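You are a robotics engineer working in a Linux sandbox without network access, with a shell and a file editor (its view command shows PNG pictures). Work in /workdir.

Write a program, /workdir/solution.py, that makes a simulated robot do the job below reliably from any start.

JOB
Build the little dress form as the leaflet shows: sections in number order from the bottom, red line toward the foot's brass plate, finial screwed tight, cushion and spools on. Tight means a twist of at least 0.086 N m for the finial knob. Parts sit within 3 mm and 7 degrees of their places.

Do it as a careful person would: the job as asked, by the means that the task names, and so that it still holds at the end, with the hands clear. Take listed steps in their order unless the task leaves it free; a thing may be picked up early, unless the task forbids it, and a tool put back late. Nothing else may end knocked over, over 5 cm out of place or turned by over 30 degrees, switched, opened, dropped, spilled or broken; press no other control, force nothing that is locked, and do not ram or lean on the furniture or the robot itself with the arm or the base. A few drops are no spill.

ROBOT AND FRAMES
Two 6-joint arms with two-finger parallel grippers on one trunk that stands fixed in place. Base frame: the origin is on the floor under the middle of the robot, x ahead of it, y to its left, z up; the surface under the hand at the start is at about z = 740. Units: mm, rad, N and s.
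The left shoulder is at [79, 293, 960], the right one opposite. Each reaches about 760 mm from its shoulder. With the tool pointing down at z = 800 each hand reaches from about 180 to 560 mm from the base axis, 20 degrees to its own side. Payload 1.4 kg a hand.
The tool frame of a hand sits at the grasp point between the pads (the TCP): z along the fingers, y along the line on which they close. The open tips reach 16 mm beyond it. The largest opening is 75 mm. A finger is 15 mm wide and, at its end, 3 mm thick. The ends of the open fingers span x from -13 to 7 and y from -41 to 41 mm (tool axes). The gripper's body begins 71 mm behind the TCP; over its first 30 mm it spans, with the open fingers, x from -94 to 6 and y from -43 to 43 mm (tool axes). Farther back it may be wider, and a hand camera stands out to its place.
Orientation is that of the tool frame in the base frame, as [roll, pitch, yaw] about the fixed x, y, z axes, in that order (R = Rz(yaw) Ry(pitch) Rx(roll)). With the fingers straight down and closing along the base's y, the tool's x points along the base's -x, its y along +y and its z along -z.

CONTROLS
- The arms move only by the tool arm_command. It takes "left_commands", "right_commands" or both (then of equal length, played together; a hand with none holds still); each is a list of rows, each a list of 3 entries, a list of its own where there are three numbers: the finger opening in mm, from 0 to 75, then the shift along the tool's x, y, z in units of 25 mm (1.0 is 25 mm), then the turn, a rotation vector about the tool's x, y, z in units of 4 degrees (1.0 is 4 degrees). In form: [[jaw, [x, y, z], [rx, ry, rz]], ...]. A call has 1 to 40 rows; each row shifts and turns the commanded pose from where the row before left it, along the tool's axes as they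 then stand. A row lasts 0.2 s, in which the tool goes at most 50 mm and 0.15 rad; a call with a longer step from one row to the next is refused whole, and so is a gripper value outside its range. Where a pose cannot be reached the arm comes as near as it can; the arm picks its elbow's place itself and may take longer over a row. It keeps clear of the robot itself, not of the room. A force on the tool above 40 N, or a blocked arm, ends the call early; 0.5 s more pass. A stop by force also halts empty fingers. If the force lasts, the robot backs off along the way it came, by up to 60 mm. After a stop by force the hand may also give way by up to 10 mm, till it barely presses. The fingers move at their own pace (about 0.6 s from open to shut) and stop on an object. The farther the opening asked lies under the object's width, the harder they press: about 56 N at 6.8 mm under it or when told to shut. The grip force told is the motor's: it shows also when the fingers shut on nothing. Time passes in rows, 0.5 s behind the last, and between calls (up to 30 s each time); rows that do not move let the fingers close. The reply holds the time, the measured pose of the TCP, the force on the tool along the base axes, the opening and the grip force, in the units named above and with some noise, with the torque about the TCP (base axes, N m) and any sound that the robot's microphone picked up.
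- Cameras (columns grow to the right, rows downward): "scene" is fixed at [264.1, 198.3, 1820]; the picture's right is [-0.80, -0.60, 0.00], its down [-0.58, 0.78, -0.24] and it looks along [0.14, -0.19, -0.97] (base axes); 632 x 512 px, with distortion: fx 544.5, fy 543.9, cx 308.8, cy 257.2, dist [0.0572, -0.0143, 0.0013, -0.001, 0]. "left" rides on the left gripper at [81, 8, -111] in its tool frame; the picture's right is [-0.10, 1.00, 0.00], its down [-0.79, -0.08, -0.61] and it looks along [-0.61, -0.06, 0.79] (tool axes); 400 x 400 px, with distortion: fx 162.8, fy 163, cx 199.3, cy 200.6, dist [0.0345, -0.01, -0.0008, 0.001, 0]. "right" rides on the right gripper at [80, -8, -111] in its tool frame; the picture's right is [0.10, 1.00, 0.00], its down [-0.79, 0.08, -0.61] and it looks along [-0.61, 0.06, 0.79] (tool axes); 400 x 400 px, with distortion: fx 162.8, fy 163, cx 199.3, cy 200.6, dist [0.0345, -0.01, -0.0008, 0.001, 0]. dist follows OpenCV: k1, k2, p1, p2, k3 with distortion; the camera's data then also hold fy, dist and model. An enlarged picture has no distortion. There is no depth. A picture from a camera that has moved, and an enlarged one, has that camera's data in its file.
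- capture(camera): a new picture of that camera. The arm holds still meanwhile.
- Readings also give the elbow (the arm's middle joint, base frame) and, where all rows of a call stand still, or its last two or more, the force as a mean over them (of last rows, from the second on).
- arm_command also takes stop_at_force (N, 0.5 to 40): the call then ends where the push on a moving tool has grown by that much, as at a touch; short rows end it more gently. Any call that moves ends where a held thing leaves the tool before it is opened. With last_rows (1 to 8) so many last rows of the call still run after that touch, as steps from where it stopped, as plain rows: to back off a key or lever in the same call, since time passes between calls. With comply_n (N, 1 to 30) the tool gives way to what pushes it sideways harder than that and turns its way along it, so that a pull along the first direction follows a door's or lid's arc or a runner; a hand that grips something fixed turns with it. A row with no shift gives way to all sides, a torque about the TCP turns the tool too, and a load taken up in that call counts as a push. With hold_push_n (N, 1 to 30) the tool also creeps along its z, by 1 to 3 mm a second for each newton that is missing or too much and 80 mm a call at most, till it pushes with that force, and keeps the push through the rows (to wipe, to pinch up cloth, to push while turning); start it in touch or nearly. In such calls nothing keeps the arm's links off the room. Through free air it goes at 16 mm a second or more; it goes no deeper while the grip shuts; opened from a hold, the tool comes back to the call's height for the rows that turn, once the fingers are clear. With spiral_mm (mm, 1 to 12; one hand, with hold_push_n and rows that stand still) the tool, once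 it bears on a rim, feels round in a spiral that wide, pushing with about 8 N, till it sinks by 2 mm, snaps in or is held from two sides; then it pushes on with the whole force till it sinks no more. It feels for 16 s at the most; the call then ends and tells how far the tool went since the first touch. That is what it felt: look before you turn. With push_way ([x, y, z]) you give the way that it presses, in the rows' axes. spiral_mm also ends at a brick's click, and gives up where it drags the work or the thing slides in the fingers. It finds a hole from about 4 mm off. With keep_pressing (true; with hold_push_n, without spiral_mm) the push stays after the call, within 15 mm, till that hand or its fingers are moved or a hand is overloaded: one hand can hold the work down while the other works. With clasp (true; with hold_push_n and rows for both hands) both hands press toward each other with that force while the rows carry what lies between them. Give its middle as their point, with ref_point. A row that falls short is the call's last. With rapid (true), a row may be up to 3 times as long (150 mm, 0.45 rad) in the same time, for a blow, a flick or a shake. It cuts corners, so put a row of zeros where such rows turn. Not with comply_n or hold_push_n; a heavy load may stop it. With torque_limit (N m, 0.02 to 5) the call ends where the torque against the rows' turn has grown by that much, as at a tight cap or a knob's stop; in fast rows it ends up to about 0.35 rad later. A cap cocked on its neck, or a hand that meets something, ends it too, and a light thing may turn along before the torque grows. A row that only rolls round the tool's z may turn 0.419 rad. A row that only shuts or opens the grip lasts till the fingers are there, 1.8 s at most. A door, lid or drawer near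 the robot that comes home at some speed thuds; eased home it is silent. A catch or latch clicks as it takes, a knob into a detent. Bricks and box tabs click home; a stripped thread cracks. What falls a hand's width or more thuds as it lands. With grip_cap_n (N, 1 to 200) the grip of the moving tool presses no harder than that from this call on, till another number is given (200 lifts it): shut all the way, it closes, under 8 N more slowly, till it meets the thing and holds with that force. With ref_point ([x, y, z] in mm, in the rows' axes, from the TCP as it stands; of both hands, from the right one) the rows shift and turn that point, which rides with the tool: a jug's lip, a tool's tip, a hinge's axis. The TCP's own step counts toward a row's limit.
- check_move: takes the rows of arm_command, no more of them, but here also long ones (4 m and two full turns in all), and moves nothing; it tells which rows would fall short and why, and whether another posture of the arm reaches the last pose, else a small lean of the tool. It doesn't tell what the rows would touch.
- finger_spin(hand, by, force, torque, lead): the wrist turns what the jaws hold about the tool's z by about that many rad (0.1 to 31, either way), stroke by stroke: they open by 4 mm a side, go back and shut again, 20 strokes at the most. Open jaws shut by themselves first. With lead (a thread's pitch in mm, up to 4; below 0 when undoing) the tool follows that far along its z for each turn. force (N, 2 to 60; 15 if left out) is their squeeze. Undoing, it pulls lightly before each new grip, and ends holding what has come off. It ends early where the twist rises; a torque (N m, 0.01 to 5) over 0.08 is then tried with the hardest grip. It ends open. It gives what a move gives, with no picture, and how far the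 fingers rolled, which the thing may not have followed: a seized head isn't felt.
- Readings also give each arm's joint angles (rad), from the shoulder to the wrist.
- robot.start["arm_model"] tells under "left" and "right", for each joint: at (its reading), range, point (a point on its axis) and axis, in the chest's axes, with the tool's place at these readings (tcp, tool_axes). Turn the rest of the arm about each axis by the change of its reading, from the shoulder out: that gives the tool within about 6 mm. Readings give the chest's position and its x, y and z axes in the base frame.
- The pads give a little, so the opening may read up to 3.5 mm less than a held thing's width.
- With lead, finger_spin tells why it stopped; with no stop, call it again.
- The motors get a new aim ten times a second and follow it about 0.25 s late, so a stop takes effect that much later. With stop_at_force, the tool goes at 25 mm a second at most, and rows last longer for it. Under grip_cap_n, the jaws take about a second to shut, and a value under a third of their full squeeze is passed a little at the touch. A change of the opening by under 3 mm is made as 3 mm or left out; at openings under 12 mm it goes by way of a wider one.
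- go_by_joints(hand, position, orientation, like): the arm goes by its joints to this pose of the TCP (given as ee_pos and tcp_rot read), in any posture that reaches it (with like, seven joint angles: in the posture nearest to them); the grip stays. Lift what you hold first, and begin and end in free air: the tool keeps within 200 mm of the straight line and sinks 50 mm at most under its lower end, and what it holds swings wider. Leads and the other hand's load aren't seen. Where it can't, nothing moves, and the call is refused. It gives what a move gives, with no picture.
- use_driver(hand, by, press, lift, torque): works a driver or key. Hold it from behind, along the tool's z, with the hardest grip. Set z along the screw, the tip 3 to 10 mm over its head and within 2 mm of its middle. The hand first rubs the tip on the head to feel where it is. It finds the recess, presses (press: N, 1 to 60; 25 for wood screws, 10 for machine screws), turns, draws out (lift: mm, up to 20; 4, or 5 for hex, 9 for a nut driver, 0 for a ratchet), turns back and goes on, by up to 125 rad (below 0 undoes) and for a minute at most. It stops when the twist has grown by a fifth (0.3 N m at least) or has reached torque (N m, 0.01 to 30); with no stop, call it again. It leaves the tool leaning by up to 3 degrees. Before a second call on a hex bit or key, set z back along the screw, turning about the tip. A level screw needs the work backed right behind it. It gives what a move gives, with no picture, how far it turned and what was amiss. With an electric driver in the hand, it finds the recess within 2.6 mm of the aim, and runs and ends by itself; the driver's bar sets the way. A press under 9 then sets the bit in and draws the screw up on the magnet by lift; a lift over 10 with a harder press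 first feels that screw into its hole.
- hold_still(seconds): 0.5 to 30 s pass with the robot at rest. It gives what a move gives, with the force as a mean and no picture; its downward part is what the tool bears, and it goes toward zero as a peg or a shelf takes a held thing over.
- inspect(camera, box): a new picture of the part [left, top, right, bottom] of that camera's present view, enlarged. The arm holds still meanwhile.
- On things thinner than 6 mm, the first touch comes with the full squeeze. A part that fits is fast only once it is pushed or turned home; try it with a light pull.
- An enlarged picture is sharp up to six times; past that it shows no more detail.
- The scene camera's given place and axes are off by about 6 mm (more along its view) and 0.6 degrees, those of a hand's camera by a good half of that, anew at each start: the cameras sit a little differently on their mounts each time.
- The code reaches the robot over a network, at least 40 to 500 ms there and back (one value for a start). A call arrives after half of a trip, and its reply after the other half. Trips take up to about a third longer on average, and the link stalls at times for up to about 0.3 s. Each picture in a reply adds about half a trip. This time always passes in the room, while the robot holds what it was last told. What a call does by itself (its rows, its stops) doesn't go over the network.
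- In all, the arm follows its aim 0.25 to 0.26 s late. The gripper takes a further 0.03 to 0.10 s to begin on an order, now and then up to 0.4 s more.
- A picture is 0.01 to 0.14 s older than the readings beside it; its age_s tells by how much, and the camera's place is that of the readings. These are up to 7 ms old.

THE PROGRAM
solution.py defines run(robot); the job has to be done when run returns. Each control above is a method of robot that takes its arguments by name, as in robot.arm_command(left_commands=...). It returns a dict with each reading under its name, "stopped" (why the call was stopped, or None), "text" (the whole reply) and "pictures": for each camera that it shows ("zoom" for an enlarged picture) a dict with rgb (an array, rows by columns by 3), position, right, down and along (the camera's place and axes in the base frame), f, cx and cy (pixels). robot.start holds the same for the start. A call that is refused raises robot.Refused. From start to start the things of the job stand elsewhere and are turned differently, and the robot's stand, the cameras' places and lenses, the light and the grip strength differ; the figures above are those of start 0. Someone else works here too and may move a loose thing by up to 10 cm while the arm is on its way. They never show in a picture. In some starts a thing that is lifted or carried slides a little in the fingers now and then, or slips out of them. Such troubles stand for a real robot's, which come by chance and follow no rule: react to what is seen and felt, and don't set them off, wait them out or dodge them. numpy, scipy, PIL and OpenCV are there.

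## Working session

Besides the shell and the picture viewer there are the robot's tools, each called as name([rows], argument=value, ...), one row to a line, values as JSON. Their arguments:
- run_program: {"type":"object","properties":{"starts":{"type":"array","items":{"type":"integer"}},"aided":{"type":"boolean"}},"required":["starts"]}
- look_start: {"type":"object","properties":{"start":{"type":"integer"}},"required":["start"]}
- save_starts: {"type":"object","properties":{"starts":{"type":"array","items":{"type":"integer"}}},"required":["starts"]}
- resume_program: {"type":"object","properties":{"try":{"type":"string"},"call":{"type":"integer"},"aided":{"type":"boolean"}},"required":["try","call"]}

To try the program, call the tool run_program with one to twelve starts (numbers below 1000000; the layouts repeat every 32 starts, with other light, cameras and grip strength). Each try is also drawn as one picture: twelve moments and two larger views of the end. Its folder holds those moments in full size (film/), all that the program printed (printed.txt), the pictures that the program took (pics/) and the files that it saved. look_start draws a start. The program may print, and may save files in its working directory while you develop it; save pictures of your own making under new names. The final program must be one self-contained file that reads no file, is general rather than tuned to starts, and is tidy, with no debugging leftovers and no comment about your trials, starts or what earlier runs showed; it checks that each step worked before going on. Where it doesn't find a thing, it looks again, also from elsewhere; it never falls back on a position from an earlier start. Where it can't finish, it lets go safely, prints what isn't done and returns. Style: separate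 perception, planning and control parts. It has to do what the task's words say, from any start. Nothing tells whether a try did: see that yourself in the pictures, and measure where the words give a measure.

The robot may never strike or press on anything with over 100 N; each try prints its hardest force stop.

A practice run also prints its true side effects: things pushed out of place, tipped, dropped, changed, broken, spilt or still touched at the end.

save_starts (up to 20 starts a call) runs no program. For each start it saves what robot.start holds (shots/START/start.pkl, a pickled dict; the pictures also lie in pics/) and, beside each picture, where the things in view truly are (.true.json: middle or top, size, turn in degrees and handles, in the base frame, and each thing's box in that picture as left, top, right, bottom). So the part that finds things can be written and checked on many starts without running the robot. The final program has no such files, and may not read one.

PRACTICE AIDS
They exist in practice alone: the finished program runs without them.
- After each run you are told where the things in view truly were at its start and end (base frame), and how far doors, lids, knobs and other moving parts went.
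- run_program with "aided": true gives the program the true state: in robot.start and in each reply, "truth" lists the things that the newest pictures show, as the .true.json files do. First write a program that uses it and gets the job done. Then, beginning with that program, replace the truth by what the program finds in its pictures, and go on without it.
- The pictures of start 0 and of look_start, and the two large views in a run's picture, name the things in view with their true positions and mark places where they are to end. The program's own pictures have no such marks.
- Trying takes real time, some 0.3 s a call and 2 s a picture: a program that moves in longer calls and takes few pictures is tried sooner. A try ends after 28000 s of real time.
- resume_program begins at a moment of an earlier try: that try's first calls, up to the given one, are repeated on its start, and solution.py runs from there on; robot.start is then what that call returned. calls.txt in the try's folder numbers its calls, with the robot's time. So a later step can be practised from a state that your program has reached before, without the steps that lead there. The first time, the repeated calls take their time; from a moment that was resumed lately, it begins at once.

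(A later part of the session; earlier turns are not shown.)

```bash
cd /workdir && cat src/c_vision.py src/d_belief.py
```

```text
from b_shapes import *

# ======================================================================================================
# Perception: one picture
# ======================================================================================================


def colour_features(rgb):
    """Log brightness, log red/green and log blue/green."""
    logs = np.log(rgb + 6.0)
    return np.stack([logs.mean(-1), logs[..., 0] - logs[..., 1], logs[..., 2] - logs[..., 1]], -1)


class View:
    """A picture with its lens."""

    def __init__(self, image, focal, centre, lens):
        self.image, self.focal, self.centre, self.lens = image, focal, centre, lens
        self.extent = np.array(image.shape[1::-1])

    @classmethod
    def of(cls, picture):
        return cls(picture["rgb"].astype(np.float32), np.array([picture["f"], picture.get("fy", picture["f"])]),
                   np.array([picture["cx"], picture["cy"]]), picture.get("dist"))

    def shrunk(self, factor):
        if factor < 1.2:
            return self
        size = np.round(self.extent / factor).astype(int)
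        scale = size / self.extent
        return View(cv2.resize(self.image, tuple(size), interpolation=cv2.INTER_AREA), self.focal * scale,
                    (self.centre + 0.5) * scale - 0.5, self.lens)

    def distort(self, x):
        if self.lens is None:
            return x
        k1, k2, p1, p2 = self.lens[:4]
        r2 = np.minimum((x ** 2).sum(-1, keepdims=True), 4)
        return (x * (1 + k1 * r2 + k2 * r2 ** 2) + 2 * x[..., :1] * x[..., 1:] * [p1, p2]
                + (r2 + 2 * x ** 2) * [p2, p1])

    def project(self, points):
        """Pixels of points given in the camera's frame."""
        return self.distort(points[..., :2] / np.maximum(points[..., 2:], 1)) * self.focal + self.centre

    def rays(self, pixels):
        x = seen = (pixels - self.centre) / self.focal
        for _ in range(4):
            x = x + seen - self.distort(x)
        return np.concatenate([x, np.ones_like(x[..., :1])], -1)

    def holds(self, pixels, border=0):
        return ((pixels >= border) & (pixels <= self.extent - 1 - border)).all(-1)

    def silhouette(self, solids, grown=0):
        """Mask of the pixels that the solids (shape, pose in the camera) cover."""
        mask = np.zeros(self.image.shape[:2], np.uint8)
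        for shape, T in solids:
            points = carry(T, shape.vertices)
            if points[:, 2].min() > 5:
                pixels = np.round(np.clip(self.project(points), -4000, 4000) * 8).astype(np.int32)
                cv2.fillConvexPoly(mask, cv2.convexHull(pixels), 1, shift=3)
        return cv2.dilate(mask, np.ones((2 * grown + 1,) * 2, np.uint8)) > 0


def sample(image, pixels):
    return cv2.remap(image, pixels.astype(np.float32), None, cv2.INTER_LINEAR, borderMode=cv2.BORDER_REPLICATE)


def cast(rays, solids):
    """Depth and material (-1 for none) of what rays (x, y, 1) meet first."""
    depth, material = np.full(len(rays), 1e5), np.full(len(rays), -1)
    for shape, T in solids:
        points = carry(T, shape.vertices)
        if points[:, 2].min() < 5:
            continue
        flat = points[:, :2] / points[:, 2:]
        near = np.flatnonzero(((rays[:, :2] > flat.min(0)) & (rays[:, :2] < flat.max(0))).all(1))
        if not len(near):
            continue
        normals, corners = shape.normals @ T[:3, :3].T, points[shape.faces]
        offsets = (normals * corners[:, 0]).sum(1)
        facing = np.flatnonzero(offsets < 0)
        corners, through = corners[facing], rays[near]
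        inside = np.all([through @ np.cross(corners[:, i], corners[:, i - 1]).T >= 0 for i in range(3)], 0)
        ray, face = np.nonzero(inside)
        ray, face = near[ray], facing[face]
        z = offsets[face] / np.minimum((rays[ray] * normals[face]).sum(1), -1e-9)
        np.minimum.at(depth, ray, z)
        first = z <= depth[ray]
        material[ray[first]] = shape.materials[face[first]]
    return depth, material


class Outline:
    """Points on the visible edges of a posed shape, each matched to an edge in the picture."""

    def __init__(self, view, shape, T, others, reach, on_felt):
        self.view = view
        self.spread(shape, T, others)
        if len(self.points):
            self.match(reach, on_felt)

    def spread(self, shape, T, others):
        view, vertices = self.view, carry(T, shape.vertices)
        facing = ((shape.normals @ T[:3, :3].T) * vertices[shape.faces[:, 0]]).sum(1) < 0
        a, b, one, two, sharp = shape.edges.T
        shown = (facing[one] != facing[two]) | (facing[one] & (sharp > 0))
        a, b, pixels = a[shown], b[shown], view.project(vertices)
        lengths = np.minimum(norm(pixels[b] - pixels[a], axis=1), 1000) + 1e-9
        ends = np.cumsum(lengths)
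        step = max(3.0, ends[-1] / 400)
        along = np.arange(step / 2, ends[-1], step)
        edge = np.searchsorted(ends, along)
        a, b, share = a[edge], b[edge], ((ends[edge] - along) / lengths[edge])[:, None]
        points = vertices[a] * share + vertices[b] * (1 - share)
        normals = (pixels[b] - pixels[a])[:, ::-1] * [1, -1] / lengths[edge, None]
        rays = points / np.maximum(points[:, 2:], 1)
        aside = np.pad(normals, ((0, 0), (0, 1))) * np.maximum(0.3 / np.maximum(points[:, 2:], 1), 1 / view.focal[0])
        depth, material = cast(np.vstack([rays, rays - aside, rays + aside]), [(shape, T), *others])
        depth, material = depth.reshape(3, -1), material.reshape(3, -1)
        seen = (depth[0] > points[:, 2] - 1) & (points[:, 2] > 10) & view.holds(view.project(points), 3)
        self.points, self.normals = carry(inv(T), points[seen]), normals[seen]
        self.pixels, self.sides = view.project(points[seen]), material[1:, seen]

    def match(self, reach, on_felt):
        """Seeks along each normal the step in colour that the materials on the two sides should give."""
        offsets = np.arange(-reach - 3, reach + 3.01, 0.5)
        lines = self.pixels[:, None] + self.normals[:, None] * offsets[:, None]
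        tangents = (self.normals[:, ::-1] * [1, -1])[:, None]
        profiles = sum(sample(self.view.image, lines + tangents * k) for k in (-1.5, 0, 1.5)) / 3
        slopes = 2 * ndimage.gaussian_filter1d(colour_features(profiles + 6), 1.6, axis=1, order=1)
        expected = PALETTE[np.maximum(self.sides[1], 0)] - PALETTE[np.maximum(self.sides[0], 0)]
        tint = norm(expected[:, 1:], axis=1)
        weights = np.column_stack([0.7 * np.clip(expected[:, 0] / 0.5, -1, 1),
                                   2.0 * expected[:, 1:] / np.maximum(tint, 0.18)[:, None]])
        scores = (slopes * weights[:, None]).sum(2) + 0.3 * abs(slopes[..., 0])
        self.contrast = np.clip(tint / 0.2 + abs(expected[:, 0]) / 0.7, 0.15, 1)
        if not on_felt:
            free = (self.sides < 0).any(0)
            scores[free] = (1.6 * norm(slopes[..., 1:], axis=2) + abs(slopes[..., 0]))[free]
        rows = np.arange(len(scores))
        best = (scores * np.exp(-0.5 * (offsets / reach) ** 2) * (abs(offsets) <= reach)).argmax(1)
        best = np.clip(best, 4, len(offsets) - 5)
        light = ndimage.gaussian_filter1d((profiles / 255) ** 2.2, 1.6, axis=1, order=1)
        ridge = (light * light[rows, best][:, None]).sum(2)
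        window = best[:, None] + np.arange(-3, 4)
        peak = window[rows, ridge[rows[:, None], window].argmax(1)]
        before, top, after = (ridge[rows, peak + k] for k in (-1, 0, 1))
        fine = np.clip(0.5 * (before - after) / np.minimum(before - 2 * top + after, -1e-12), -1, 1)
        self.found = self.pixels + self.normals * (offsets[peak] + 0.5 * fine)[:, None]
        self.strength = np.clip((scores[rows, best] - 0.025) / 0.06, 0, 1) * (abs(peak - best) < 3)

    def errors(self, T):
        """The distances in pixels left at pose T, and how a twist of T shrinks them."""
        points = carry(T, self.points)
        across = self.normals * self.view.focal / points[:, 2:]
        pull = np.column_stack([across, -(across * points[:, :2]).sum(1) / points[:, 2]]) @ T[:3, :3]
        return (((self.found - self.view.project(points)) * self.normals).sum(1),
                np.hstack([pull, np.cross(self.points, pull)]))


class Sighting:
    """A shape fitted to a picture: its pose in the camera, how well it fits, and what the picture tells of it."""

    def __init__(self, view, shape, guess, doubt, others, on_felt, slack, start=None):
        """The guess has the covariance doubt; the edges are sought up to slack mm from the start."""
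        self.shape, self.pose = shape, guess if start is None else start
        self.quality = self.support = self.marked = 0.0
        self.pixel = pixel = max(carry(guess, shape.middle)[2], 30) / view.focal[0]
        trust = np.linalg.inv(doubt + np.diag([0.01] * 3 + [1e-6] * 3))
        coarse = max(slack / pixel / 5, 1)
        for factor, reach in ((coarse, 5), (coarse, 3), (coarse ** 0.5, 3), (1, 2)):
            outline = Outline(view.shrunk(factor), shape, self.pose, others, reach, on_felt)
            if len(outline.points) < 12:
                return
            for scale in (reach / 2, reach / 4, 0.6):
                errors, slopes = outline.errors(self.pose)
                weights = outline.strength / (1 + (errors / scale) ** 2) ** 2
                weighted = slopes.T * weights / (0.25 * max(1, weights.sum() / 80))
                self.information, pull = weighted @ slopes, weighted @ errors
                step = np.linalg.solve(self.information + trust, pull + trust @ twist(inv(self.pose) @ guess))
                self.pose, self.pull = self.pose @ nudge(step), pull - self.information @ step
        close = abs(outline.errors(self.pose)[0]) < max(0.7, shape.tolerance / pixel)
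        met = close * np.minimum(2 * outline.strength, 1)
        self.support = outline.contrast @ met
        self.quality = self.support / outline.contrast.sum()
        marks = np.isin(outline.sides, [MATERIAL["red"], MATERIAL["brass"]]).any(0)
        self.marked = met[marks].sum() / (marks.sum() + 1)
        self.outline = outline

    def measurement(self, expected):
        """The twist from an expected pose to the seen one, and its covariance."""
        noise = np.linalg.inv(self.information + np.diag([1e-4] * 3 + [1e-1] * 3))
        middle = carry(self.pose, self.shape.middle)
        ray = middle @ self.pose[:3, :3]
        relative = 0.5 * self.pixel / self.shape.size
        bias = np.diag([(0.2 * self.pixel + 0.04) ** 2] * 3 + [(1.5 * relative + 0.002) ** 2] * 3)
        bias[:3, :3] += np.outer(ray, ray) * (relative + 0.001) ** 2
        lever = adjoint(shift(*self.shape.middle))
        return twist(inv(expected) @ self.pose) + noise @ self.pull, noise + lever @ bias @ lever.T


def felt_share(features):
    """How surely each pixel is felt, from its colour features next to the felt's."""
    return 1 / (1 + np.exp(np.clip((norm(features[..., 1:], axis=-1) - 0.19) / 0.025, -20, 20)))


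class Colouring:
    """How well each pixel of a picture suits each material; rates poses of a shape by that."""

    def __init__(self, view, felt, hidden):
        self.view = view = view.shrunk(view.focal[0] / 260)
        features = colour_features(cv2.GaussianBlur(view.image, (0, 0), 0.6)) - felt
        bare = felt_share(features)
        spread = 0.11 + 0.12 * norm(PALETTE[:, 1:], axis=1)
        distance = ((features - PALETTE[:, None, None]) / np.column_stack([spread * 0 + 0.55, spread, spread])
                    [:, None, None]) ** 2
        maps = (1 - bare) * (0.1 + 0.9 * np.exp(-0.5 * distance.sum(3))) - bare
        maps[MATERIAL["felt"]] = 0
        self.maps = np.pad(maps * ~view.silhouette(hidden), ((0, 0), (1, 1), (1, 1)))

    def rate(self, shape, poses):
        """Grows with the area that a shape covers at each pose and with the share of it that suits."""
        turned = poses[:, :3, :3].transpose(0, 2, 1)
        points = shape.patches @ turned + poses[:, None, :3, 3]
        facing = -np.einsum("ijk,ijk->ij", shape.patch_normals @ turned, points)
        pixels = np.clip(self.view.project(points) + 1.5, 0, self.view.extent + 1).astype(int)
        suits = self.maps[shape.patch_materials, pixels[..., 1], pixels[..., 0]]
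        areas = np.maximum(facing, 0) / np.maximum(points[..., 2], 30) ** 3 * shape.patch_area
        suited = (areas * suits).sum(1)
        return suited * abs(suited) / (areas.sum(1) + 1e-9)

    def climb(self, shape, start, doubt, count=300, rounds=4):
        """The best rated pose near a start with the covariance doubt, and its rating."""
        random = np.random.default_rng(0)
        values, vectors = np.linalg.eigh(doubt)
        root = vectors * np.sqrt(np.maximum(values, 0))
        for scale in 0.55 ** np.arange(rounds):
            twists = random.normal(size=(count, 6)) @ root.T * scale
            twists[0] = 0
            poses = np.tile(np.eye(4), (count, 1, 1))
            poses[:, :3, :3], poses[:, :3, 3] = Rotation.from_rotvec(twists[:, 3:]).as_matrix(), twists[:, :3]
            ratings = self.rate(shape, start @ poses)
            start = start @ poses[ratings.argmax()]
        return start, ratings.max()
from c_vision import *

# ======================================================================================================
# Perception: what is known of the arms and the parts
# ======================================================================================================

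# How an arm's true pose departs from its readings: joint offsets, sag per N m, play, a rest that changes with
# the posture, and twists of the shoulder and of the camera on its mount. Usual values and their spread.
OFFSET, SAG, PLAY, REST, STAND, SEAT = (slice(6 * i, 6 * i + 6) for i in range(6))
ARM_USUAL = np.concatenate([
    [0, 0.005, 0, 0, 0, 0], [0, 0.0007, 0.0005, 0.009, 0.015, 0], [-0.003, -0.0008, 0, 0, -0.0016, -0.0006],
    np.zeros(6), [0, 0, 0, -0.0015, -0.016, 0], np.zeros(6)])
ARM_SPREAD = np.concatenate([
    [0.012, 0.01, 0.01, 0.03, 0.035, 0.045], [0, 0.0006, 0.0006, 0.006, 0.008, 0], [0.0012] + [0.0008] * 5,
    [0.0015, 0.001, 0.001, 0.0013, 0.0016, 0.0016], [7, 4, 5, 0.003, 0.006, 0.001], [3, 3, 6, 0.006, 0.006, 0.006]])


def on_table(across, turn):
    """The spread of a part that stands on the table."""
    return np.array([across, across, 0.1, 0.002, 0.002, turn])


class Belief:
    """A Kalman filter over the calibration of both arms and the poses of the parts."""

    def __init__(self):
        sizes = {**{side: len(ARM_USUAL) for side in SIDES}, **{name: 6 for name in SHAPES}}
        ends = np.cumsum(list(sizes.values()))
        self.slot = {key: slice(end - size, end) for (key, size), end in zip(sizes.items(), ends)}
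        self.covariance = np.diag(np.concatenate([ARM_SPREAD, ARM_SPREAD, np.zeros(6 * len(SHAPES))]) ** 2)
        self.arm = {side: ARM_USUAL.copy() for side in SIDES}
        self.q, self.pushed = {side: np.zeros(6) for side in SIDES}, {side: np.zeros(6) for side in SIDES}
        self.poses, self.holder = {}, {}

    def read(self, side, q, lag):
        """Takes in an arm's joint angles, and how far they trail their command."""
        kept = math.exp(-norm(q - self.q[side]) / 0.5)
        rest = np.arange(REST.start, REST.stop) + self.slot[side].start
        self.arm[side][REST] *= kept
        self.covariance[rest] *= kept
        self.covariance[:, rest] *= kept
        self.covariance[rest, rest] += (1 - kept ** 2) * ARM_SPREAD[REST] ** 2
        self.q[side], self.pushed[side] = q, np.clip(lag / 0.004, -1, 1)

    def hand(self, side, q=None, pushed=None):
        """The true pose of a tool, now or at other joint readings."""
        arm = self.arm[side]
        q = self.q[side] if q is None else q
        pushed = self.pushed[side] if pushed is None else pushed
        rest = arm[REST] * math.exp(-norm(q - self.q[side]) / 0.5)
        true = q + arm[OFFSET] + arm[SAG] * gravity_torques(*chain(side, q)) + arm[PLAY] * pushed + rest
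        return shift(*SHOULDER[side]) @ nudge(arm[STAND]) @ shift(*-SHOULDER[side]) @ forward(side, true)

    def mount(self, side):
        return MOUNT[side] @ nudge(self.arm[side][SEAT])

    def camera(self, side):
        return self.hand(side) @ self.mount(side)

    def readings_for(self, side, T):
        """The joint readings at which the tool truly has the pose T, and their margin to the limits."""
        told = T
        for _ in range(3):
            q = joints(side, told)[0]
            told = forward(side, q) @ inv(self.hand(side, q)) @ T
        return joints(side, told)

    def where(self, name):
        return self.hand(self.holder[name]) @ self.poses[name] if name in self.holder else self.poses[name]

    def on_foot(self, name):
        """Whether a part is on or over the foot."""
        if name == "foot" or "foot" not in self.poses:
            return False
        return norm((self.where(name) - self.where("foot"))[:2, 3]) < 70

    def put(self, name, T, spread, holder=None):
        """Starts afresh on a part; a held part's pose is given in the tool's frame."""
        self.forget(name)
        self.poses[name] = T
        if holder:
            self.holder[name] = holder
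        slot = self.slot[name]
        self.covariance[slot], self.covariance[:, slot] = 0, 0
        self.loosen(name, spread)

    def loosen(self, name, spread):
        self.covariance[self.slot[name], self.slot[name]] += np.diag(np.square(spread))

    def forget(self, name):
        self.poses.pop(name, None)
        self.holder.pop(name, None)

    def hand_slopes(self, side):
        """How the state twists a tool, in the base frame."""
        T, points, axes = chain(side, self.q[side])
        screws = np.hstack([np.cross(points, axes), axes]).T
        slopes = np.zeros((6, len(self.covariance)))
        slopes[:, self.slot[side]] = np.hstack([
            screws, screws * gravity_torques(T, points, axes), screws * self.pushed[side], screws,
            adjoint(shift(*SHOULDER[side])), np.zeros((6, 6))])
        return slopes

    def expect(self, side, name):
        """The pose of a part (None: of the hand itself) in a camera, and how the state twists it."""
        T = self.hand(side) if name is None else self.where(name)
        seen = inv(self.camera(side)) @ T
        slopes = np.zeros((6, len(self.covariance)))
        if name is not None:
            moved = self.hand_slopes(self.holder[name]) if name in self.holder else 0
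            slopes = adjoint(inv(T)) @ (moved - self.hand_slopes(side))
            slopes[:, self.slot[name]] = np.eye(6)
        slopes[:, self.slot[side]][:, SEAT] = -adjoint(inv(seen))
        return seen, slopes

    def doubt(self, slopes):
        return slopes @ self.covariance @ slopes.T

    def absorb(self, side, name, sighting, gate=40.0):
        """Corrects the state by a sighting, unless that is too unlikely; tells whether it did."""
        expected, slopes = self.expect(side, name)
        change, noise = sighting.measurement(expected)
        noise[5, 5] += 1.0 if name in ROUND else 0.0
        weight = np.linalg.inv(self.doubt(slopes) + noise)
        self.surprise = change @ weight @ change
        if self.surprise > gate:
            return False
        shared = self.covariance @ slopes.T
        step = shared @ weight @ change
        self.covariance -= shared @ weight @ shared.T
        self.covariance = (self.covariance + self.covariance.T) / 2
        for key in SIDES:
            self.arm[key] += step[self.slot[key]]
        for key in self.poses:
            self.poses[key] = self.poses[key] @ nudge(step[self.slot[key]])
        return True
```

```bash
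cd /workdir && cat src/e_eyes.py
```

```text
from d_belief import *

# ======================================================================================================
# Perception: looking through a wrist camera
# ======================================================================================================

CELL = 2.5
MAP_X, MAP_Y = np.arange(100, 950, CELL), np.arange(-800, 800, CELL)
MAP_POINTS = np.stack(np.meshgrid(MAP_X, MAP_Y, [TABLE], indexing="ij"), -1)[:, :, 0]


def note(*words):
    pass


class Eye:
    """Takes the pictures of one wrist camera and turns them into beliefs."""

    def __init__(self, robot, belief, arm):
        self.robot, self.belief, self.arm, self.side = robot, belief, arm, arm.side
        self.wide = View.of(robot.start["pictures"][self.side])
        self.felts, self.tried, self.records = [], [], []

    def develop(self, picture):
        self.arm.read_camera(pose(np.array([picture["right"], picture["down"], picture["along"]]).T,
                                  picture["position"]))
        return View.of(picture)

    def glance(self):
        self.wide = self.develop(self.robot.capture(camera=self.side)["pictures"][self.side])
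        return self.wide

    def pixels(self, points):
        """Where points of the room show in the whole picture."""
        return self.wide.project(carry(inv(self.belief.camera(self.side)), points))

    def zoom(self, points, border):
        """An enlarged picture of the points with a border (mm) round them."""
        pixels = np.clip(self.pixels(points), 0, 400)
        distance = norm(np.mean(points, 0) - self.belief.camera(self.side)[:3, 3])
        middle = (pixels.min(0) + pixels.max(0)) / 2
        half = np.clip(np.ptp(pixels, axis=0).max() / 2 + border * self.wide.focal[0] / distance, 34, 199)
        u, v = np.clip(middle, half, 400 - half)
        box = [int(u - half), int(v - half), int(u + half), int(v + half)]
        return self.develop(self.robot.inspect(camera=self.side, box=box)["pictures"]["zoom"])

    def hand_solids(self):
        T = inv(self.belief.mount(self.side))
        return [(shape, T) for shape in PALM + finger_shapes(round(self.arm.gap))]

    def part_solids(self, *left_out):
        T = inv(self.belief.camera(self.side))
        return [(SHAPES[name], T @ self.belief.where(name)) for name in self.belief.poses if name not in left_out]

    @property
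    def felt(self):
        return np.median(self.felts, 0)

    def learn_felt(self, view):
        """The felt's colour is the commonest one in the middle of the table."""
        points = MAP_POINTS[(abs(MAP_POINTS[..., 0] - 430) < 180) & (abs(MAP_POINTS[..., 1]) < 480)][::7]
        pixels = self.pixels(points)
        u, v = pixels[view.holds(pixels) & (pixels[:, 1] < 175)].astype(int).T
        if len(u) > 300:
            self.felts.append(np.median(colour_features(view.image[v, u]), 0))

    def check_fingers(self):
        """Finds the open fingers in the picture, which tells how the camera sits on the hand."""
        view = self.zoom(carry(self.belief.hand(self.side), OPEN_FINGERS.vertices[OPEN_FINGERS.vertices[:, 2] > -25]), 3)
        seen, slopes = self.belief.expect(self.side, None)
        doubt, palm = self.belief.doubt(slopes), [(shape, seen) for shape in PALM]
        slack = float(np.clip(3 * math.sqrt(doubt[0, 0]), 2, 7))
        sighting = Sighting(view, OPEN_FINGERS, seen, doubt, palm, False, slack)
        ok = sighting.quality > 0.45 and self.belief.absorb(self.side, None, sighting)
        note("fingers", self.side, sighting, ok)
        return ok

    def measure(self, view, name, least=0.5, moved=np.zeros(6)):
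        """Refines the pose of a part, which may have moved by a spread; tells whether it showed within that."""
        before = self.belief.covariance.copy()
        self.belief.loosen(name, moved)
        shape, (seen, slopes) = SHAPES[name], self.belief.expect(self.side, name)
        T = self.belief.where(name)
        on_felt = T[2, 3] < TABLE + (90 if name in self.belief.holder else 40) and not self.belief.on_foot(name)
        least *= 0.7 if name == "foot" else 1.0
        doubt, starts = self.belief.doubt(slopes), [seen]
        turn = (name not in ROUND) * math.sqrt(doubt[5, 5])
        spread = math.sqrt(np.trace(doubt[:3, :3]) + (np.trace(doubt[3:5, 3:5]) + turn ** 2) * shape.radius ** 2)
        if spread > (4 if on_felt else 8):
            starts.append(Colouring(view, self.felt, self.hand_solids()).climb(shape, seen, 2 * doubt)[0])
        if turn > 0.05 and not on_felt:
            starts += [seen @ pose(rz(sign * 1.5 * turn)) for sign in (1, -1)]
        others, slack = self.hand_solids() + self.part_solids(name), min(1.5 + 1.5 * spread, 6)
        sighting = max((Sighting(view, shape, seen, doubt, others, on_felt, slack, start) for start in starts),
                       key=lambda sighting: sighting.quality)
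        ok = sighting.quality > least and sighting.support > 10 and self.belief.absorb(self.side, name, sighting)
        note("measure", name, sighting, ok, spread)
        if not ok:
            self.belief.covariance = before
        return ok

    def in_sight(self, name):
        """The share of a part that the whole picture shows past the hand."""
        points = carry(self.belief.expect(self.side, name)[0], SHAPES[name].patches[::4])
        shown = self.wide.holds(self.wide.project(points), 3) & (points[:, 2] > 30)
        rays = points / np.maximum(points[:, 2:], 1)
        return np.mean(shown & (cast(rays, self.hand_solids())[0] > points[:, 2]))

    def table_masks(self, view, camera, height, hand, parts, fringe=0):
        """Which map cells, lifted to a height, show in a picture, which show felt, and which a known part.

        Things count as wider by a fringe of pixels.
        """
        points = carry(inv(camera), MAP_POINTS + UP * height)
        pixels = view.project(points)
        bare = felt_share(colour_features(cv2.GaussianBlur(view.image, (0, 0), 0.7)) - self.felt)
        layers = [view.silhouette(hand, 4 + fringe), ndimage.minimum_filter(bare, 2 * fringe + 1),
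                  view.silhouette(parts, 2 + fringe)]
        layers = sample(np.dstack(layers).astype(np.float32), pixels)
        steep = camera[2, 3] - TABLE > 0.5 * norm(points, axis=2)
        shown = view.holds(pixels, 2) & (points[..., 2] > 30) & (layers[..., 0] < 0.5) & steep
        return shown, shown & (layers[..., 1] > 0.5), shown & (layers[..., 2] > 0.5)

    def strangers(self, view):
        """Places and half widths of things on the felt that no known part explains, nearest first."""
        camera = self.belief.camera(self.side)
        shown, bare, known = self.table_masks(view, camera, 10, self.hand_solids(), self.part_solids())
        depth = cv2.distanceTransform((shown & ~bare & ~known).astype(np.uint8), cv2.DIST_L2, 5) * CELL
        depth = cv2.GaussianBlur(depth, (0, 0), 1.5)

        def share(mask, reach):
            return cv2.blur(mask.astype(np.float32), (int(2 * reach / CELL),) * 2)

        peaks = (depth == ndimage.maximum_filter(depth, 15)) & (depth > 6.5) & (depth < 80)
        peaks &= (share(shown, 38) > 0.97) & (share(bare | known, 110) > 0.35 * share(shown, 110))
        peaks &= (abs(MAP_POINTS[..., 0] - 510) < 320) & (abs(MAP_POINTS[..., 1]) < 660)
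        found = zip(MAP_POINTS[peaks] + UP * 10, depth[peaks])
        return sorted(found, key=lambda item: norm(item[0] - camera[:3, 3]))

    def candidates(self, colouring, spot):
        """The best rated standing pose of each kind of part that covers a spot."""
        camera, rated = self.belief.camera(self.side), []
        for name, shape in SHAPES.items():
            ray = spot - camera[:3, 3]
            base = spot + ray / ray[2] * (TABLE + min(shape.middle[2], shape.patches[:, 2].mean()) - spot[2])
            yaws = [0.0] if name in ROUND or name == "pole" else np.arange(6) * math.pi / 6
            steps = np.linspace(-0.28, 0.28, 9) * shape.size
            poses = np.array([standing(base[0], base[1], yaw) for yaw in yaws]).repeat(81, 0)
            poses[:, :2, 3] += np.tile(list(itertools.product(steps, steps)), (len(yaws), 1))
            poses = inv(camera) @ poses
            start = poses[colouring.rate(shape, poses).argmax()]
            spread = [0.04 * shape.size] * 2 + [0, 0, 0, 0.2 * (len(yaws) > 1)]
            seen, rating = colouring.climb(shape, start, np.diag(np.square(spread)), 60, 3)
            rated.append((rating, name, camera @ seen))
        return sorted(rated, key=lambda item: -item[0])

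    def identify(self, spot, half_width):
        """Looks closely at a spot; gives the name and the sighting of the part that fits there best."""
        reach = 105 if half_width > 36 else 66 if half_width > 16 else 55
        view = self.zoom(spot + reach * np.array([[1, 0, 0], [-1, 0, 0], [0, 1, 0], [0, -1, 0]]), 0)
        others = self.hand_solids() + self.part_solids()
        rated = self.candidates(Colouring(view, self.felt, others), spot)
        camera, fits = self.belief.camera(self.side), []
        for rating, name, T in rated[:5]:
            if rating <= max(0.55 * rated[0][0], 0):
                break
            turns = [0] if name in ROUND else [0, 0.52, 1.05] if name == "pole" else [0, math.pi]
            for turn in turns:
                trial = copy.deepcopy(self.belief)
                trial.put(name, T @ pose(rz(turn)), on_table(20, 0.3))
                seen, slopes = trial.expect(self.side, name)
                sighting = Sighting(view, SHAPES[name], seen, trial.doubt(slopes), others, True, 5.0)
                fits.append((sighting.quality + 0.2 * sighting.marked, name, sighting, rating / rated[0][0]))
        fits.sort(key=lambda fit: -fit[0])
        note("identify", spot, half_width, fits)
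        return fits[0][1:3] if fits else (None, None)

    def adopt(self, name, sighting):
        """Takes a newly seen part into the belief, standing on the table."""
        camera = self.belief.camera(self.side)
        T = camera @ sighting.pose
        ray = T[:3, 3] - camera[:3, 3]
        x, y, _ = camera[:3, 3] + ray * (TABLE - camera[2, 3]) / ray[2]
        self.belief.put(name, standing(x, y, heading(T)), on_table(30, 0.3))
        if not self.belief.absorb(self.side, name, sighting):
            self.belief.forget(name)
        return name in self.belief.poses

    def confirm(self, name, spread):
        """Looks for a part where it is believed to be, and then farther and farther round there."""
        view = self.zoom(carry(self.belief.where(name), SHAPES[name].vertices), 16)
        return any(self.measure(view, name, least, spread * scale)
                   for scale, least in ((1, 0.5), (3, 0.55), (7, 0.6)))

    def vacated(self, view, name):
        """The share of a part's believed place that shows bare felt."""
        points = carry(self.belief.expect(self.side, name)[0], SHAPES[name].patches)
        colours = sample(view.image, view.project(points)[None])
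        return felt_share(colour_features(colours) - self.felt).mean()

    def sweep(self, fixed=()):
        """Takes a whole picture, checks the parts in it that aren't fixed, and names the things that are new."""
        view = self.glance()
        self.learn_felt(view)
        self.records.append((view, self.belief.camera(self.side), self.hand_solids()))
        for name in sorted(self.belief.poses, key=lambda name: -SHAPES[name].size):
            if name in fixed or name in self.belief.holder or self.in_sight(name) < 0.9:
                continue
            if not self.measure(view, name) and self.vacated(view, name) > 0.25:
                if not self.confirm(name, on_table(2.5, 0.07)):
                    note("GONE", name)
                    self.belief.forget(name)
        seen_here = []
        while len(self.belief.poses) < len(SHAPES):
            spots = [(spot, width) for spot, width in self.strangers(view)
                     if all(norm(spot - other) > 25 for other in seen_here)
                     and sum(norm(spot - other) < 30 for other in self.tried) < 2]
            if not spots:
                break
            seen_here.append(spots[0][0])
            name, sighting = self.identify(*spots[0])
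            if not (name and sighting.quality > (0.5 if name == "cushion" else 0.6) and name not in self.belief.poses
                    and self.adopt(name, sighting)):
                self.tried.append(spots[0][0])


def chart_table(eyes, belief):
    """From the whole pictures so far: the mask of the table top, and points on all things that aren't parts."""
    levels = [4, 14, 26, 42, 62, 90, 130, 180, 250]
    clear = np.zeros((len(levels), *MAP_POINTS.shape[:2]), bool)
    foreign = np.zeros(MAP_POINTS.shape[:2], bool)
    watched = foreign.copy()
    for eye in eyes:
        for view, camera, hand in eye.records:
            parts = [(SHAPES[name], inv(camera) @ T) for name, T in belief.poses.items()]
            for level, height in enumerate(levels[:-1]):
                shown, bare, known = eye.table_masks(view, camera, height, hand, parts, 3)
                clear[level] |= bare
                if level == 0:
                    foreign |= shown & ~bare & ~known
                    watched |= shown
    clear[-1] = True
    labels = ndimage.label(ndimage.binary_opening(clear[0], iterations=2))[0]
    felt = labels == np.bincount(labels[labels > 0]).argmax()
    top = cv2.fillConvexPoly(np.zeros(felt.shape, np.uint8), cv2.convexHull(cv2.findNonZero(felt.astype(np.uint8))), 1) > 0
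    taken = np.zeros(felt.shape, np.uint8)
    for name, T in belief.poses.items():
        cells = (carry(T, SHAPES[name].vertices)[:, 1::-1] - [MAP_Y[0], MAP_X[0]]) / CELL
        cv2.fillConvexPoly(taken, cv2.convexHull(np.round(cells).astype(np.int32)), 1)
    blocked = (foreign | ~watched) & ~clear[0] & ~ndimage.binary_dilation(taken, iterations=6)
    blocked = ndimage.binary_opening(blocked & (ndimage.binary_erosion(top, iterations=4) | (MAP_POINTS[..., 0] > 480)))
    heights = np.array(levels)[clear.argmax(0)] * blocked
    points = []
    for height in range(4, 250, 8):
        solid = heights > height
        rim = solid & ~(ndimage.binary_erosion(solid, border_value=1) & (heights > height + 8))
        points.append(MAP_POINTS[rim][::2 if height < 60 else 5] + UP * height)
    return top & ~blocked, np.vstack(points)
```

```bash
cd /workdir && cat src/f_planning.py
```

```text
from e_eyes import *

# ======================================================================================================
# Planning
# ======================================================================================================

# Each part in the leaflet's order: its place on the foot, and how far above that it starts to engage.
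PLACES = {"foot": (shift(0, 0, 0), 0.0), "blue spool": (shift(-PIN, 0, 12), 34.4), "cushion": (shift(0, 0, 12), 20.0),
          "yellow spool": (shift(PIN, 0, 12), 34.4), "pole": (shift(0, 0, 14), 18.0),
          "hem board": (shift(0, 0, 94), 12.7),
          **{name: (shift(0, 0, 112 + SECTION * i), PEG) for i, name in enumerate(SECTIONS + ["shoulder"])},
          "neck": (shift(0, 0, 280), 25.8), "finial": (shift(0, 0, 298), 7.8)}
ORDER = list(PLACES)
TILTS = (0.1, 0.25, 0.38, 0.48, 0.58, 0.68, 0.76, 0.82, 0.87, 0.92, 0.97, 1.03, 1.1)
HOVER = 45.0
CAMERA_BODY, CAMERA_RADIUS = (0, 0, -6), 21.0

Grasp = collections.namedtuple("Grasp", "hand width opening cost")
Move = collections.namedtuple("Move", "name side grasp target")
Strokes = collections.namedtuple("Strokes", "side grasp first last")


def holds_of(name, firm):
    """Where a part can be pinched: x, height of the fingertips, directions (None: any) and a cost."""
    lengthwise, square_on = [0, math.pi], list(np.arange(4) * math.pi / 2)
    pegs = [(x, SHAPES[name].height - PEG + 1.2, None, 5 - r / 2) for x, r in PEGS]
    best, others = {
        "foot": ((0, 14.5, square_on, 0), []),
        "pole": ((0, 82.2, square_on, 1), [(0, 58, None, 0)]),
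        "blue spool": ((0, 12, None, 0), [(0, 20, None, 0.5)]),
        "yellow spool": ((0, 12, None, 0), [(0, 20, None, 0.5)]),
        "cushion": ((0, 3, None, 0), []),
        "neck": ((0, 3, None, 0), [(0, 8, None, 0.5)]),
        "finial": ((0, 2.8, None, 0), [(0, 14, None, 0.5)]),
        "hem board": ((0, 4, lengthwise, 0), pegs),
        "shoulder": ((0, 24, None, 0), [(0, 30, None, 1)]),
    }.get(name, ((0, 3, lengthwise, 0), pegs))
    return [best] if firm else [best, *others]


@functools.lru_cache(None)
def grasps_of(name, firm):
    """Hand poses in the frame of an upright part. Firm ones are good for building with."""
    grasps, skin = [], SHAPES[name].skin
    for x, height, azimuths, cost in holds_of(name, firm):
        within = skin[(skin[:, 2] > height - 0.5) & (skin[:, 2] < height + 16)]
        if x or name == "foot":
            within = within[norm(within[:, :2] - [x, 0], axis=1) < 15]
        if name == "foot":
            within = np.pad(square(10), ((0, 0), (0, 1)))
        for azimuth in np.arange(24) * math.tau / 24 if azimuths is None else azimuths:
            across = (within - [x, 0, 0]) @ rz(azimuth)[:, 1]
            width = np.ptp(across)
            shorts = [0.0] if firm or width < 25 or name == "pole" else [0.0, 0.12 * width, 0.22 * width]
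            for tilt, short in itertools.product(TILTS, shorts):
                if width < WIDEST - 7 and (not short or tilt > 0.7):
                    c, s = math.cos(tilt), math.sin(tilt)
                    offset = [-10 * s - c - short, (across.min() + across.max()) / 2, height + TIP * c + FINGER_FRONT * s]
                    grasps.append(Grasp(tool([x, 0, 0] + rz(azimuth) @ offset, azimuth, tilt), width,
                                        min(width + 20, WIDEST), cost + 20 * short / width + 2 * abs(tilt - 0.4)))
    return [grasp for grasp in grasps if carry(grasp.hand @ MOUNT["left"], CAMERA_BODY)[2] > CAMERA_RADIUS + 3]


def box_distance(*beyond):
    """Distance to a box, from how far points lie beyond it along each axis."""
    beyond = np.array(beyond)
    return np.sqrt((np.maximum(beyond, 0) ** 2).sum(0)) + np.minimum(beyond.max(0), 0)


def rod_distance(points, a, b, radius):
    share = np.clip((points - a) @ (b - a) / ((b - a) @ (b - a)), 0, 1)
    return norm(points - a - share[:, None] * (b - a), axis=1) - radius


def finger_distance(points, gap):
    """Distance from points in the tool's frame to the fingers."""
    x, y, z = points.T
    levels, *faces = np.array(FINGER).T
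    back, inner, outer = (np.interp(z, levels, face) for face in faces)
    y = abs(y) - gap / 2
    return box_distance(np.maximum(x - FINGER_FRONT, 0.74 * (back - x)), np.maximum(inner - y, y - outer),
                        np.maximum(z - TIP, levels[0] - z))


def body_distance(points, side, gap):
    """Distance from points in the tool's frame to the palm, the motor and the camera."""
    x, y, z = points.T
    palm = box_distance(abs(x + 42) - 52, abs(y) - max(45, gap / 2 + 24), abs(z + 80) - 22)
    motor = rod_distance(points, np.array([-44, 0, -101.0]), -HAND, 36)
    camera = carry(MOUNT[side], CAMERA_BODY)
    stalk = rod_distance(points, np.array([-20, 0, -135.0]), camera, 9)
    return np.min([palm, motor, stalk, norm(points - camera, axis=1) - CAMERA_RADIUS], 0)


def own_body():
    """Points on the bench that the arms stand on, and on their columns."""
    across = np.arange(-520, 520, 9)
    bench = [(163, y, z) for y in across for z in range(760, 857, 9)] + [(x, y, 857) for y in across for x in range(64, 164, 9)]
    return np.vstack([bench] + [np.pad(disc(60), ((0, 0), (0, 1))) + shoulder + UP * z
                                for shoulder in SHOULDER.values() for z in range(-100, 50, 12)])


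class Room:
    """The things to keep clear of, as points."""

    def __init__(self, belief, fixtures, things):
        self.belief = belief
        self.points = np.vstack([fixtures] + [carry(T, SHAPES[name].skin) for name, T in things])
        self.tall = self.points[self.points[:, 2] > TABLE + 70][::3]

    def clearance(self, side, q, gap, load=None, low=False):
        """The least distance from an arm and its load (name, pose in the hand) to anything.

        With low, the fingertips and the load may come down to the table.
        """
        T = self.belief.hand(side, q)
        offsets = self.points - carry(T, [0, 0, -70])
        points = carry(inv(T), self.points[np.einsum("ij,ij->i", offsets, offsets) < 190 ** 2])
        corners = [(x, y * (gap / 2 + w), z) for x, w, z in ((7, 3, TIP), (-4.5, 3, TIP), (-94, 23, -53), (12, 23, -58))
                   for y in (-1, 1)]
        heights = carry(T, corners)[:, 2] - TABLE
        least = [60.0, heights[:4].min() + 30 * low, heights[4:].min(), carry(T @ MOUNT[side], CAMERA_BODY)[2] - TABLE - CAMERA_RADIUS]
        if len(points):
            least += [finger_distance(points, gap).min(), body_distance(points, side, gap).min() - 3]
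        if load and not low:
            shape = SHAPES[load[0]]
            least.append(carry(T @ load[1], shape.vertices)[:, 2].min() - TABLE)
            if len(points):
                x, y, z = carry(inv(load[1]), points).T
                a, b, c = np.maximum(shape.high, -shape.low)
                rim = (np.hypot(x / a, y / b) - 1.05) * b
                least.append(box_distance(rim, np.maximum(z - c, -z)).min())
        if len(self.tall):
            _, _, elbow, wrist, knuckle, _ = chain(side, q)[1]
            least += [rod_distance(self.tall, a, b, 48).min() for a, b in ((elbow, wrist), (wrist, knuckle))]
        return min(least)

    def reaches(self, side, T, gap, rise):
        """The clearance on the way straight down to a tool pose from a height; below zero if out of reach."""
        least = 60.0
        for height in (0, rise, rise / 2):
            q, margin = self.belief.readings_for(side, shift(0, 0, height) @ T)
            if margin < 0.03:
                return -1.0
            least = min(least, self.clearance(side, q, gap, low=True), 4 + 60 * margin)
            if least < 0:
                break
        return least

    def route(self, side, start, goal, gap, load=None):
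        """Joint postures that lead from start to goal clear of everything, or None.

        The shortest way through a web of postures is checked leg by leg, and a blocked leg is taken out of the web.
        """
        random = np.random.default_rng(0)
        for wanted, strays in ((24, 0), (12, 20), (5, 40)):
            nodes = [start, goal] + [posture(side, bearing, 250, 1000, 0, 0.3) for bearing in (-0.5, 0.0, 0.5)]
            for end in (start, goal):
                T = forward(side, end)
                inward = (SHOULDER[side] - T[:3, 3]) * [1, 1, 0]
                steps = [inward * pull + UP * rise for pull in (0, 0.15, 0.35) for rise in (0, 35, 90, 160, 250)][1:]
                steps += list(random.normal(size=(strays, 3)) * 35 + 0.08 * inward + UP * 35)
                nodes += [q for q, margin in (joints(side, shift(*step) @ T) for step in steps) if margin > 0.05]
            room = np.array([self.clearance(side, q, gap, load) for q in nodes])
            marks = np.array([carry(forward(side, q), [(0, 0, 0), (80, 0, -110), (-90, 0, -60)]) for q in nodes])
            lengths = norm(marks[:, None] - marks[None], axis=3).max(2)
            usable = (room > wanted) | (np.arange(len(nodes)) < 2)
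            web = (lengths + 15) * np.outer(usable, usable)

            @functools.lru_cache(None)
            def free(a, b):
                shares = np.linspace(0, 1, int(lengths[a, b] / (6 + wanted / 2)) + 3)[1:-1]
                return all(self.clearance(side, nodes[a] + share * (nodes[b] - nodes[a]), gap, load)
                           >= min(wanted, room[a] - 2 + 0.15 * share * lengths[a, b],
                                  room[b] - 2 + 0.15 * (1 - share) * lengths[a, b])
                           for share in shares[np.argsort(abs(shares - 0.5))])

            while (onward := dijkstra(web, indices=1, return_predecessors=True)[1])[0] >= 0:
                way = [0]
                while way[-1] != 1:
                    way.append(onward[way[-1]])
                blocked = next(((a, b) for a, b in zip(way, way[1:]) if not free(a, b)), None)
                if blocked is None:
                    return [nodes[i] for i in way[1:]]
                web[blocked], web[blocked[::-1]] = 0, 0
        return None


def posture(side, bearing, distance, height, turn, tilt):
    """Joints for a hand at a bearing and distance from its shoulder; the right arm mirrors the left."""
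    sign = SIDES[side]
    position = SHOULDER[side] * [1, 1, 0] + rz(sign * bearing) @ [distance, 0, height]
    return joints(side, tool(position, sign * (bearing + turn), tilt))[0]


def crowding(clearance):
    """What it costs to work with little room."""
    return 12 / clearance if clearance > 3 else math.inf


class Planner:
    """Chooses the site for the form, and which hand takes a part how and where to."""

    def __init__(self, belief, top, fixtures):
        self.belief, self.fixtures = belief, np.vstack([fixtures, own_body()])
        self.free = cv2.distanceTransform(top.astype(np.uint8), cv2.DIST_L2, 5) * CELL
        sites = [standing(x, y, -math.pi / 2) for x in (345, 330, 360) for y in (0, -25, 25, -50, 50)]
        rim = np.pad(oval(100, 70), ((0, 0), (0, 1)))
        self.site = max(sites, key=lambda T: min(self.elbow_room(carry(T, rim)).min(), 20))

    def elbow_room(self, points):
        """How far points of the table are from its edges and from things that aren't parts."""
        cells = np.round((points[..., :2] - [MAP_X[0], MAP_Y[0]]) / CELL).astype(int)
        cells = np.clip(cells, 0, np.array(self.free.shape) - 1)
        return self.free[cells[..., 0], cells[..., 1]]

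    def room(self, *left_out, ghosts=()):
        """The room as believed, with ghosts of parts where they are to end."""
        things = [(name, T) for name, T in self.belief.poses.items()
                  if name not in left_out and name not in self.belief.holder]
        return Room(self.belief, self.fixtures, things + [(name, self.site @ PLACES[name][0]) for name in ghosts])

    def in_the_way(self, name):
        """Whether a part lies where the foot is to stand or where the hands work round it."""
        x, y, _ = carry(inv(self.site) @ self.belief.where(name), SHAPES[name].vertices).T
        return np.hypot(x / 112, y / 85).min() < (1.6 if name == "pole" else 1)

    def places_on_form(self, name):
        """The poses, all alike, in which a part may end."""
        if name == "foot":
            return [(standing(*self.site[:2, 3], -math.pi / 2), 0.0), (standing(*self.site[:2, 3], math.pi / 2), 8.0)]
        turns = 24 if name in ROUND else 4 if name == "pole" else 1
        return [(self.site @ PLACES[name][0] @ pose(rz(math.tau * k / turns)), 0.0) for k in range(turns)]

    def places_on_table(self, name, side):
        """Free spots near a part, and turns there, from which it is easily taken for building."""
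        shape, now = SHAPES[name], self.belief.where(name)
        spots = MAP_POINTS[::8, ::8].reshape(-1, 3)
        away = spots - SHOULDER[side]
        distance, bearing = norm(away[:, :2], axis=1), np.arctan2(away[:, 1], away[:, 0])
        others = self.room(name, ghosts=["foot"]).points
        others = cKDTree(others[others[:, 2] < TABLE + 60, :2])
        space = np.minimum(others.query(spots[:, :2], distance_upper_bound=200)[0], self.elbow_room(spots)) - shape.radius
        costs = (norm(spots - now[:3, 3], axis=1) / 250 + 45 / np.clip(space, 1, 60) + abs(distance - 380) / 200
                 + np.maximum(260 - norm(spots - self.site[:3, 3], axis=1), 0) / 25)
        costs[(space < 18) | (distance < 230) | (distance > 540) | (abs(bearing) > 0.8)] = math.inf
        building = SIDES[side] * math.pi / 2 + heading(self.site)
        places = []
        for _ in range(10):
            best = costs.argmin()
            if costs[best] == math.inf:
                break
            for turn in np.arange(-9, 9) * math.pi / 9:
                awkward = 0 if name in ROUND or name == "pole" else min(abs(turn) ** 3 / 3, 4)
                places.append((standing(*spots[best, :2], bearing[best] + turn - building), costs[best] + awkward))
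            costs[norm(spots - spots[best], axis=1) < 50] = math.inf
        return places

    def best_end(self, name, side, hand, width, onto_form, targets, room, budget):
        """The cheapest of some targets for a part with a hand at a pose in its frame, and its cost."""
        rise = PLACES[name][1] + 14 if onto_form and name != "foot" else 25
        ends, best = [], None
        for target, cost in targets:
            q, margin = joints(side, shift(0, 0, rise) @ target @ hand)
            if onto_form and name == "finial":
                margin = min(margin, joints(side, target @ pose(rz(-1.2), UP * rise) @ hand)[1])
            if margin > 0.02:
                tight = joints(side, shift(0, 0, rise + 25) @ target @ hand)[1] < 0.05
                ends.append((cost + 0.15 * q[5] ** 2 + 0.3 / (margin + 0.1) + 1.5 * tight, target))
        for cost, target in sorted(ends, key=lambda end: end[0])[:12]:
            if cost + 0.2 > budget:
                break
            cost += crowding(room.reaches(side, target @ hand, width + 12, rise))
            if cost < budget:
                best, budget = target, cost
        return best, budget

    def plan(self, name, onto_form, ghosts=(), shunned=()):
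        """The best move of a part onto the form, or else to a handier spot on the table; None if there is none."""
        now, skin = self.belief.where(name), SHAPES[name].skin
        room, best, best_cost = self.room(name, ghosts=ghosts), None, math.inf
        below = [ghost for ghost in ghosts if ORDER.index(ghost) < ORDER.index(name)]
        goal_room = self.room(name, ghosts=below) if onto_form else room
        for side in SIDES:
            if norm(now[:2, 3] - SHOULDER[side][:2]) > 790:
                continue
            targets = self.places_on_form(name) if onto_form else self.places_on_table(name, side)
            options = []
            for grasp in grasps_of(name, onto_form):
                q, margin = joints(side, shift(*(SHOULDER[side] - now[:3, 3]) * [0.02, 0.02, 0]) @ now @ grasp.hand)
                if margin > 0:
                    again = sum(side == other.side and norm(grasp.hand[:3, :3] - other.grasp.hand[:3, :3]) < 0.3
                                for other in shunned)
                    options.append((grasp.cost + 0.15 * q[5] ** 2 + 0.2 / (margin + 0.1) + 2 * again, grasp))
            cheapest = min([cost for _, cost in targets], default=math.inf)
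            for cost, grasp in sorted(options, key=lambda option: option[0]):
                if cost + cheapest + 0.6 > best_cost:
                    break
                points = carry(inv(grasp.hand), skin)
                if min(finger_distance(points, grasp.opening).min() - 0.5,
                       body_distance(points, side, grasp.opening).min() - 5) < 0:
                    continue
                cost += crowding(room.reaches(side, now @ grasp.hand, grasp.opening, HOVER))
                if cost + cheapest < best_cost:
                    target, extra = self.best_end(name, side, grasp.hand, grasp.width, onto_form, targets, goal_room,
                                                  best_cost - cost)
                    if target is not None:
                        best, best_cost = Move(name, side, grasp, target), cost + extra
        note("plan", name, onto_form, best and best.side, best_cost, best and math.acos(-best.grasp.hand[2, 2]))
        return best

    def spot_for_load(self, name, side, gap):
        """Where on the table to put a part as it now sits in a hand; None if nowhere."""
        return self.best_end(name, side, inv(self.belief.poses[name]), gap, False, self.places_on_table(name, side),
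                             self.room(), math.inf)[0]

    def plan_strokes(self, side):
        """A grasp of the finial on the form, and the azimuths from and to which a hand can turn it."""
        centre = self.belief.where("finial")[:3, 3]
        bearing = math.atan2(*(centre - SHOULDER[side])[1::-1])
        options = []
        for grasp in grasps_of("finial", True):
            if abs(heading(grasp.hand @ pose(DOWN))) < 1e-3:
                poses = {swing: [pose(rz(bearing + sign * swing), centre + UP * rise) @ grasp.hand
                                 for sign in (1, 0, -1) for rise in (-6, 10)] for swing in (0.85, 0.7, 0.55, 0.4)}
                options += [(grasp.cost - 4 * swing, swing, grasp) for swing in poses
                            if all(self.belief.readings_for(side, T)[1] > 0.1 for T in poses[swing])]
        if not options:
            return None
        _, swing, grasp = min(options, key=lambda option: option[0])
        return Strokes(side, grasp, bearing + swing, bearing - swing)
```

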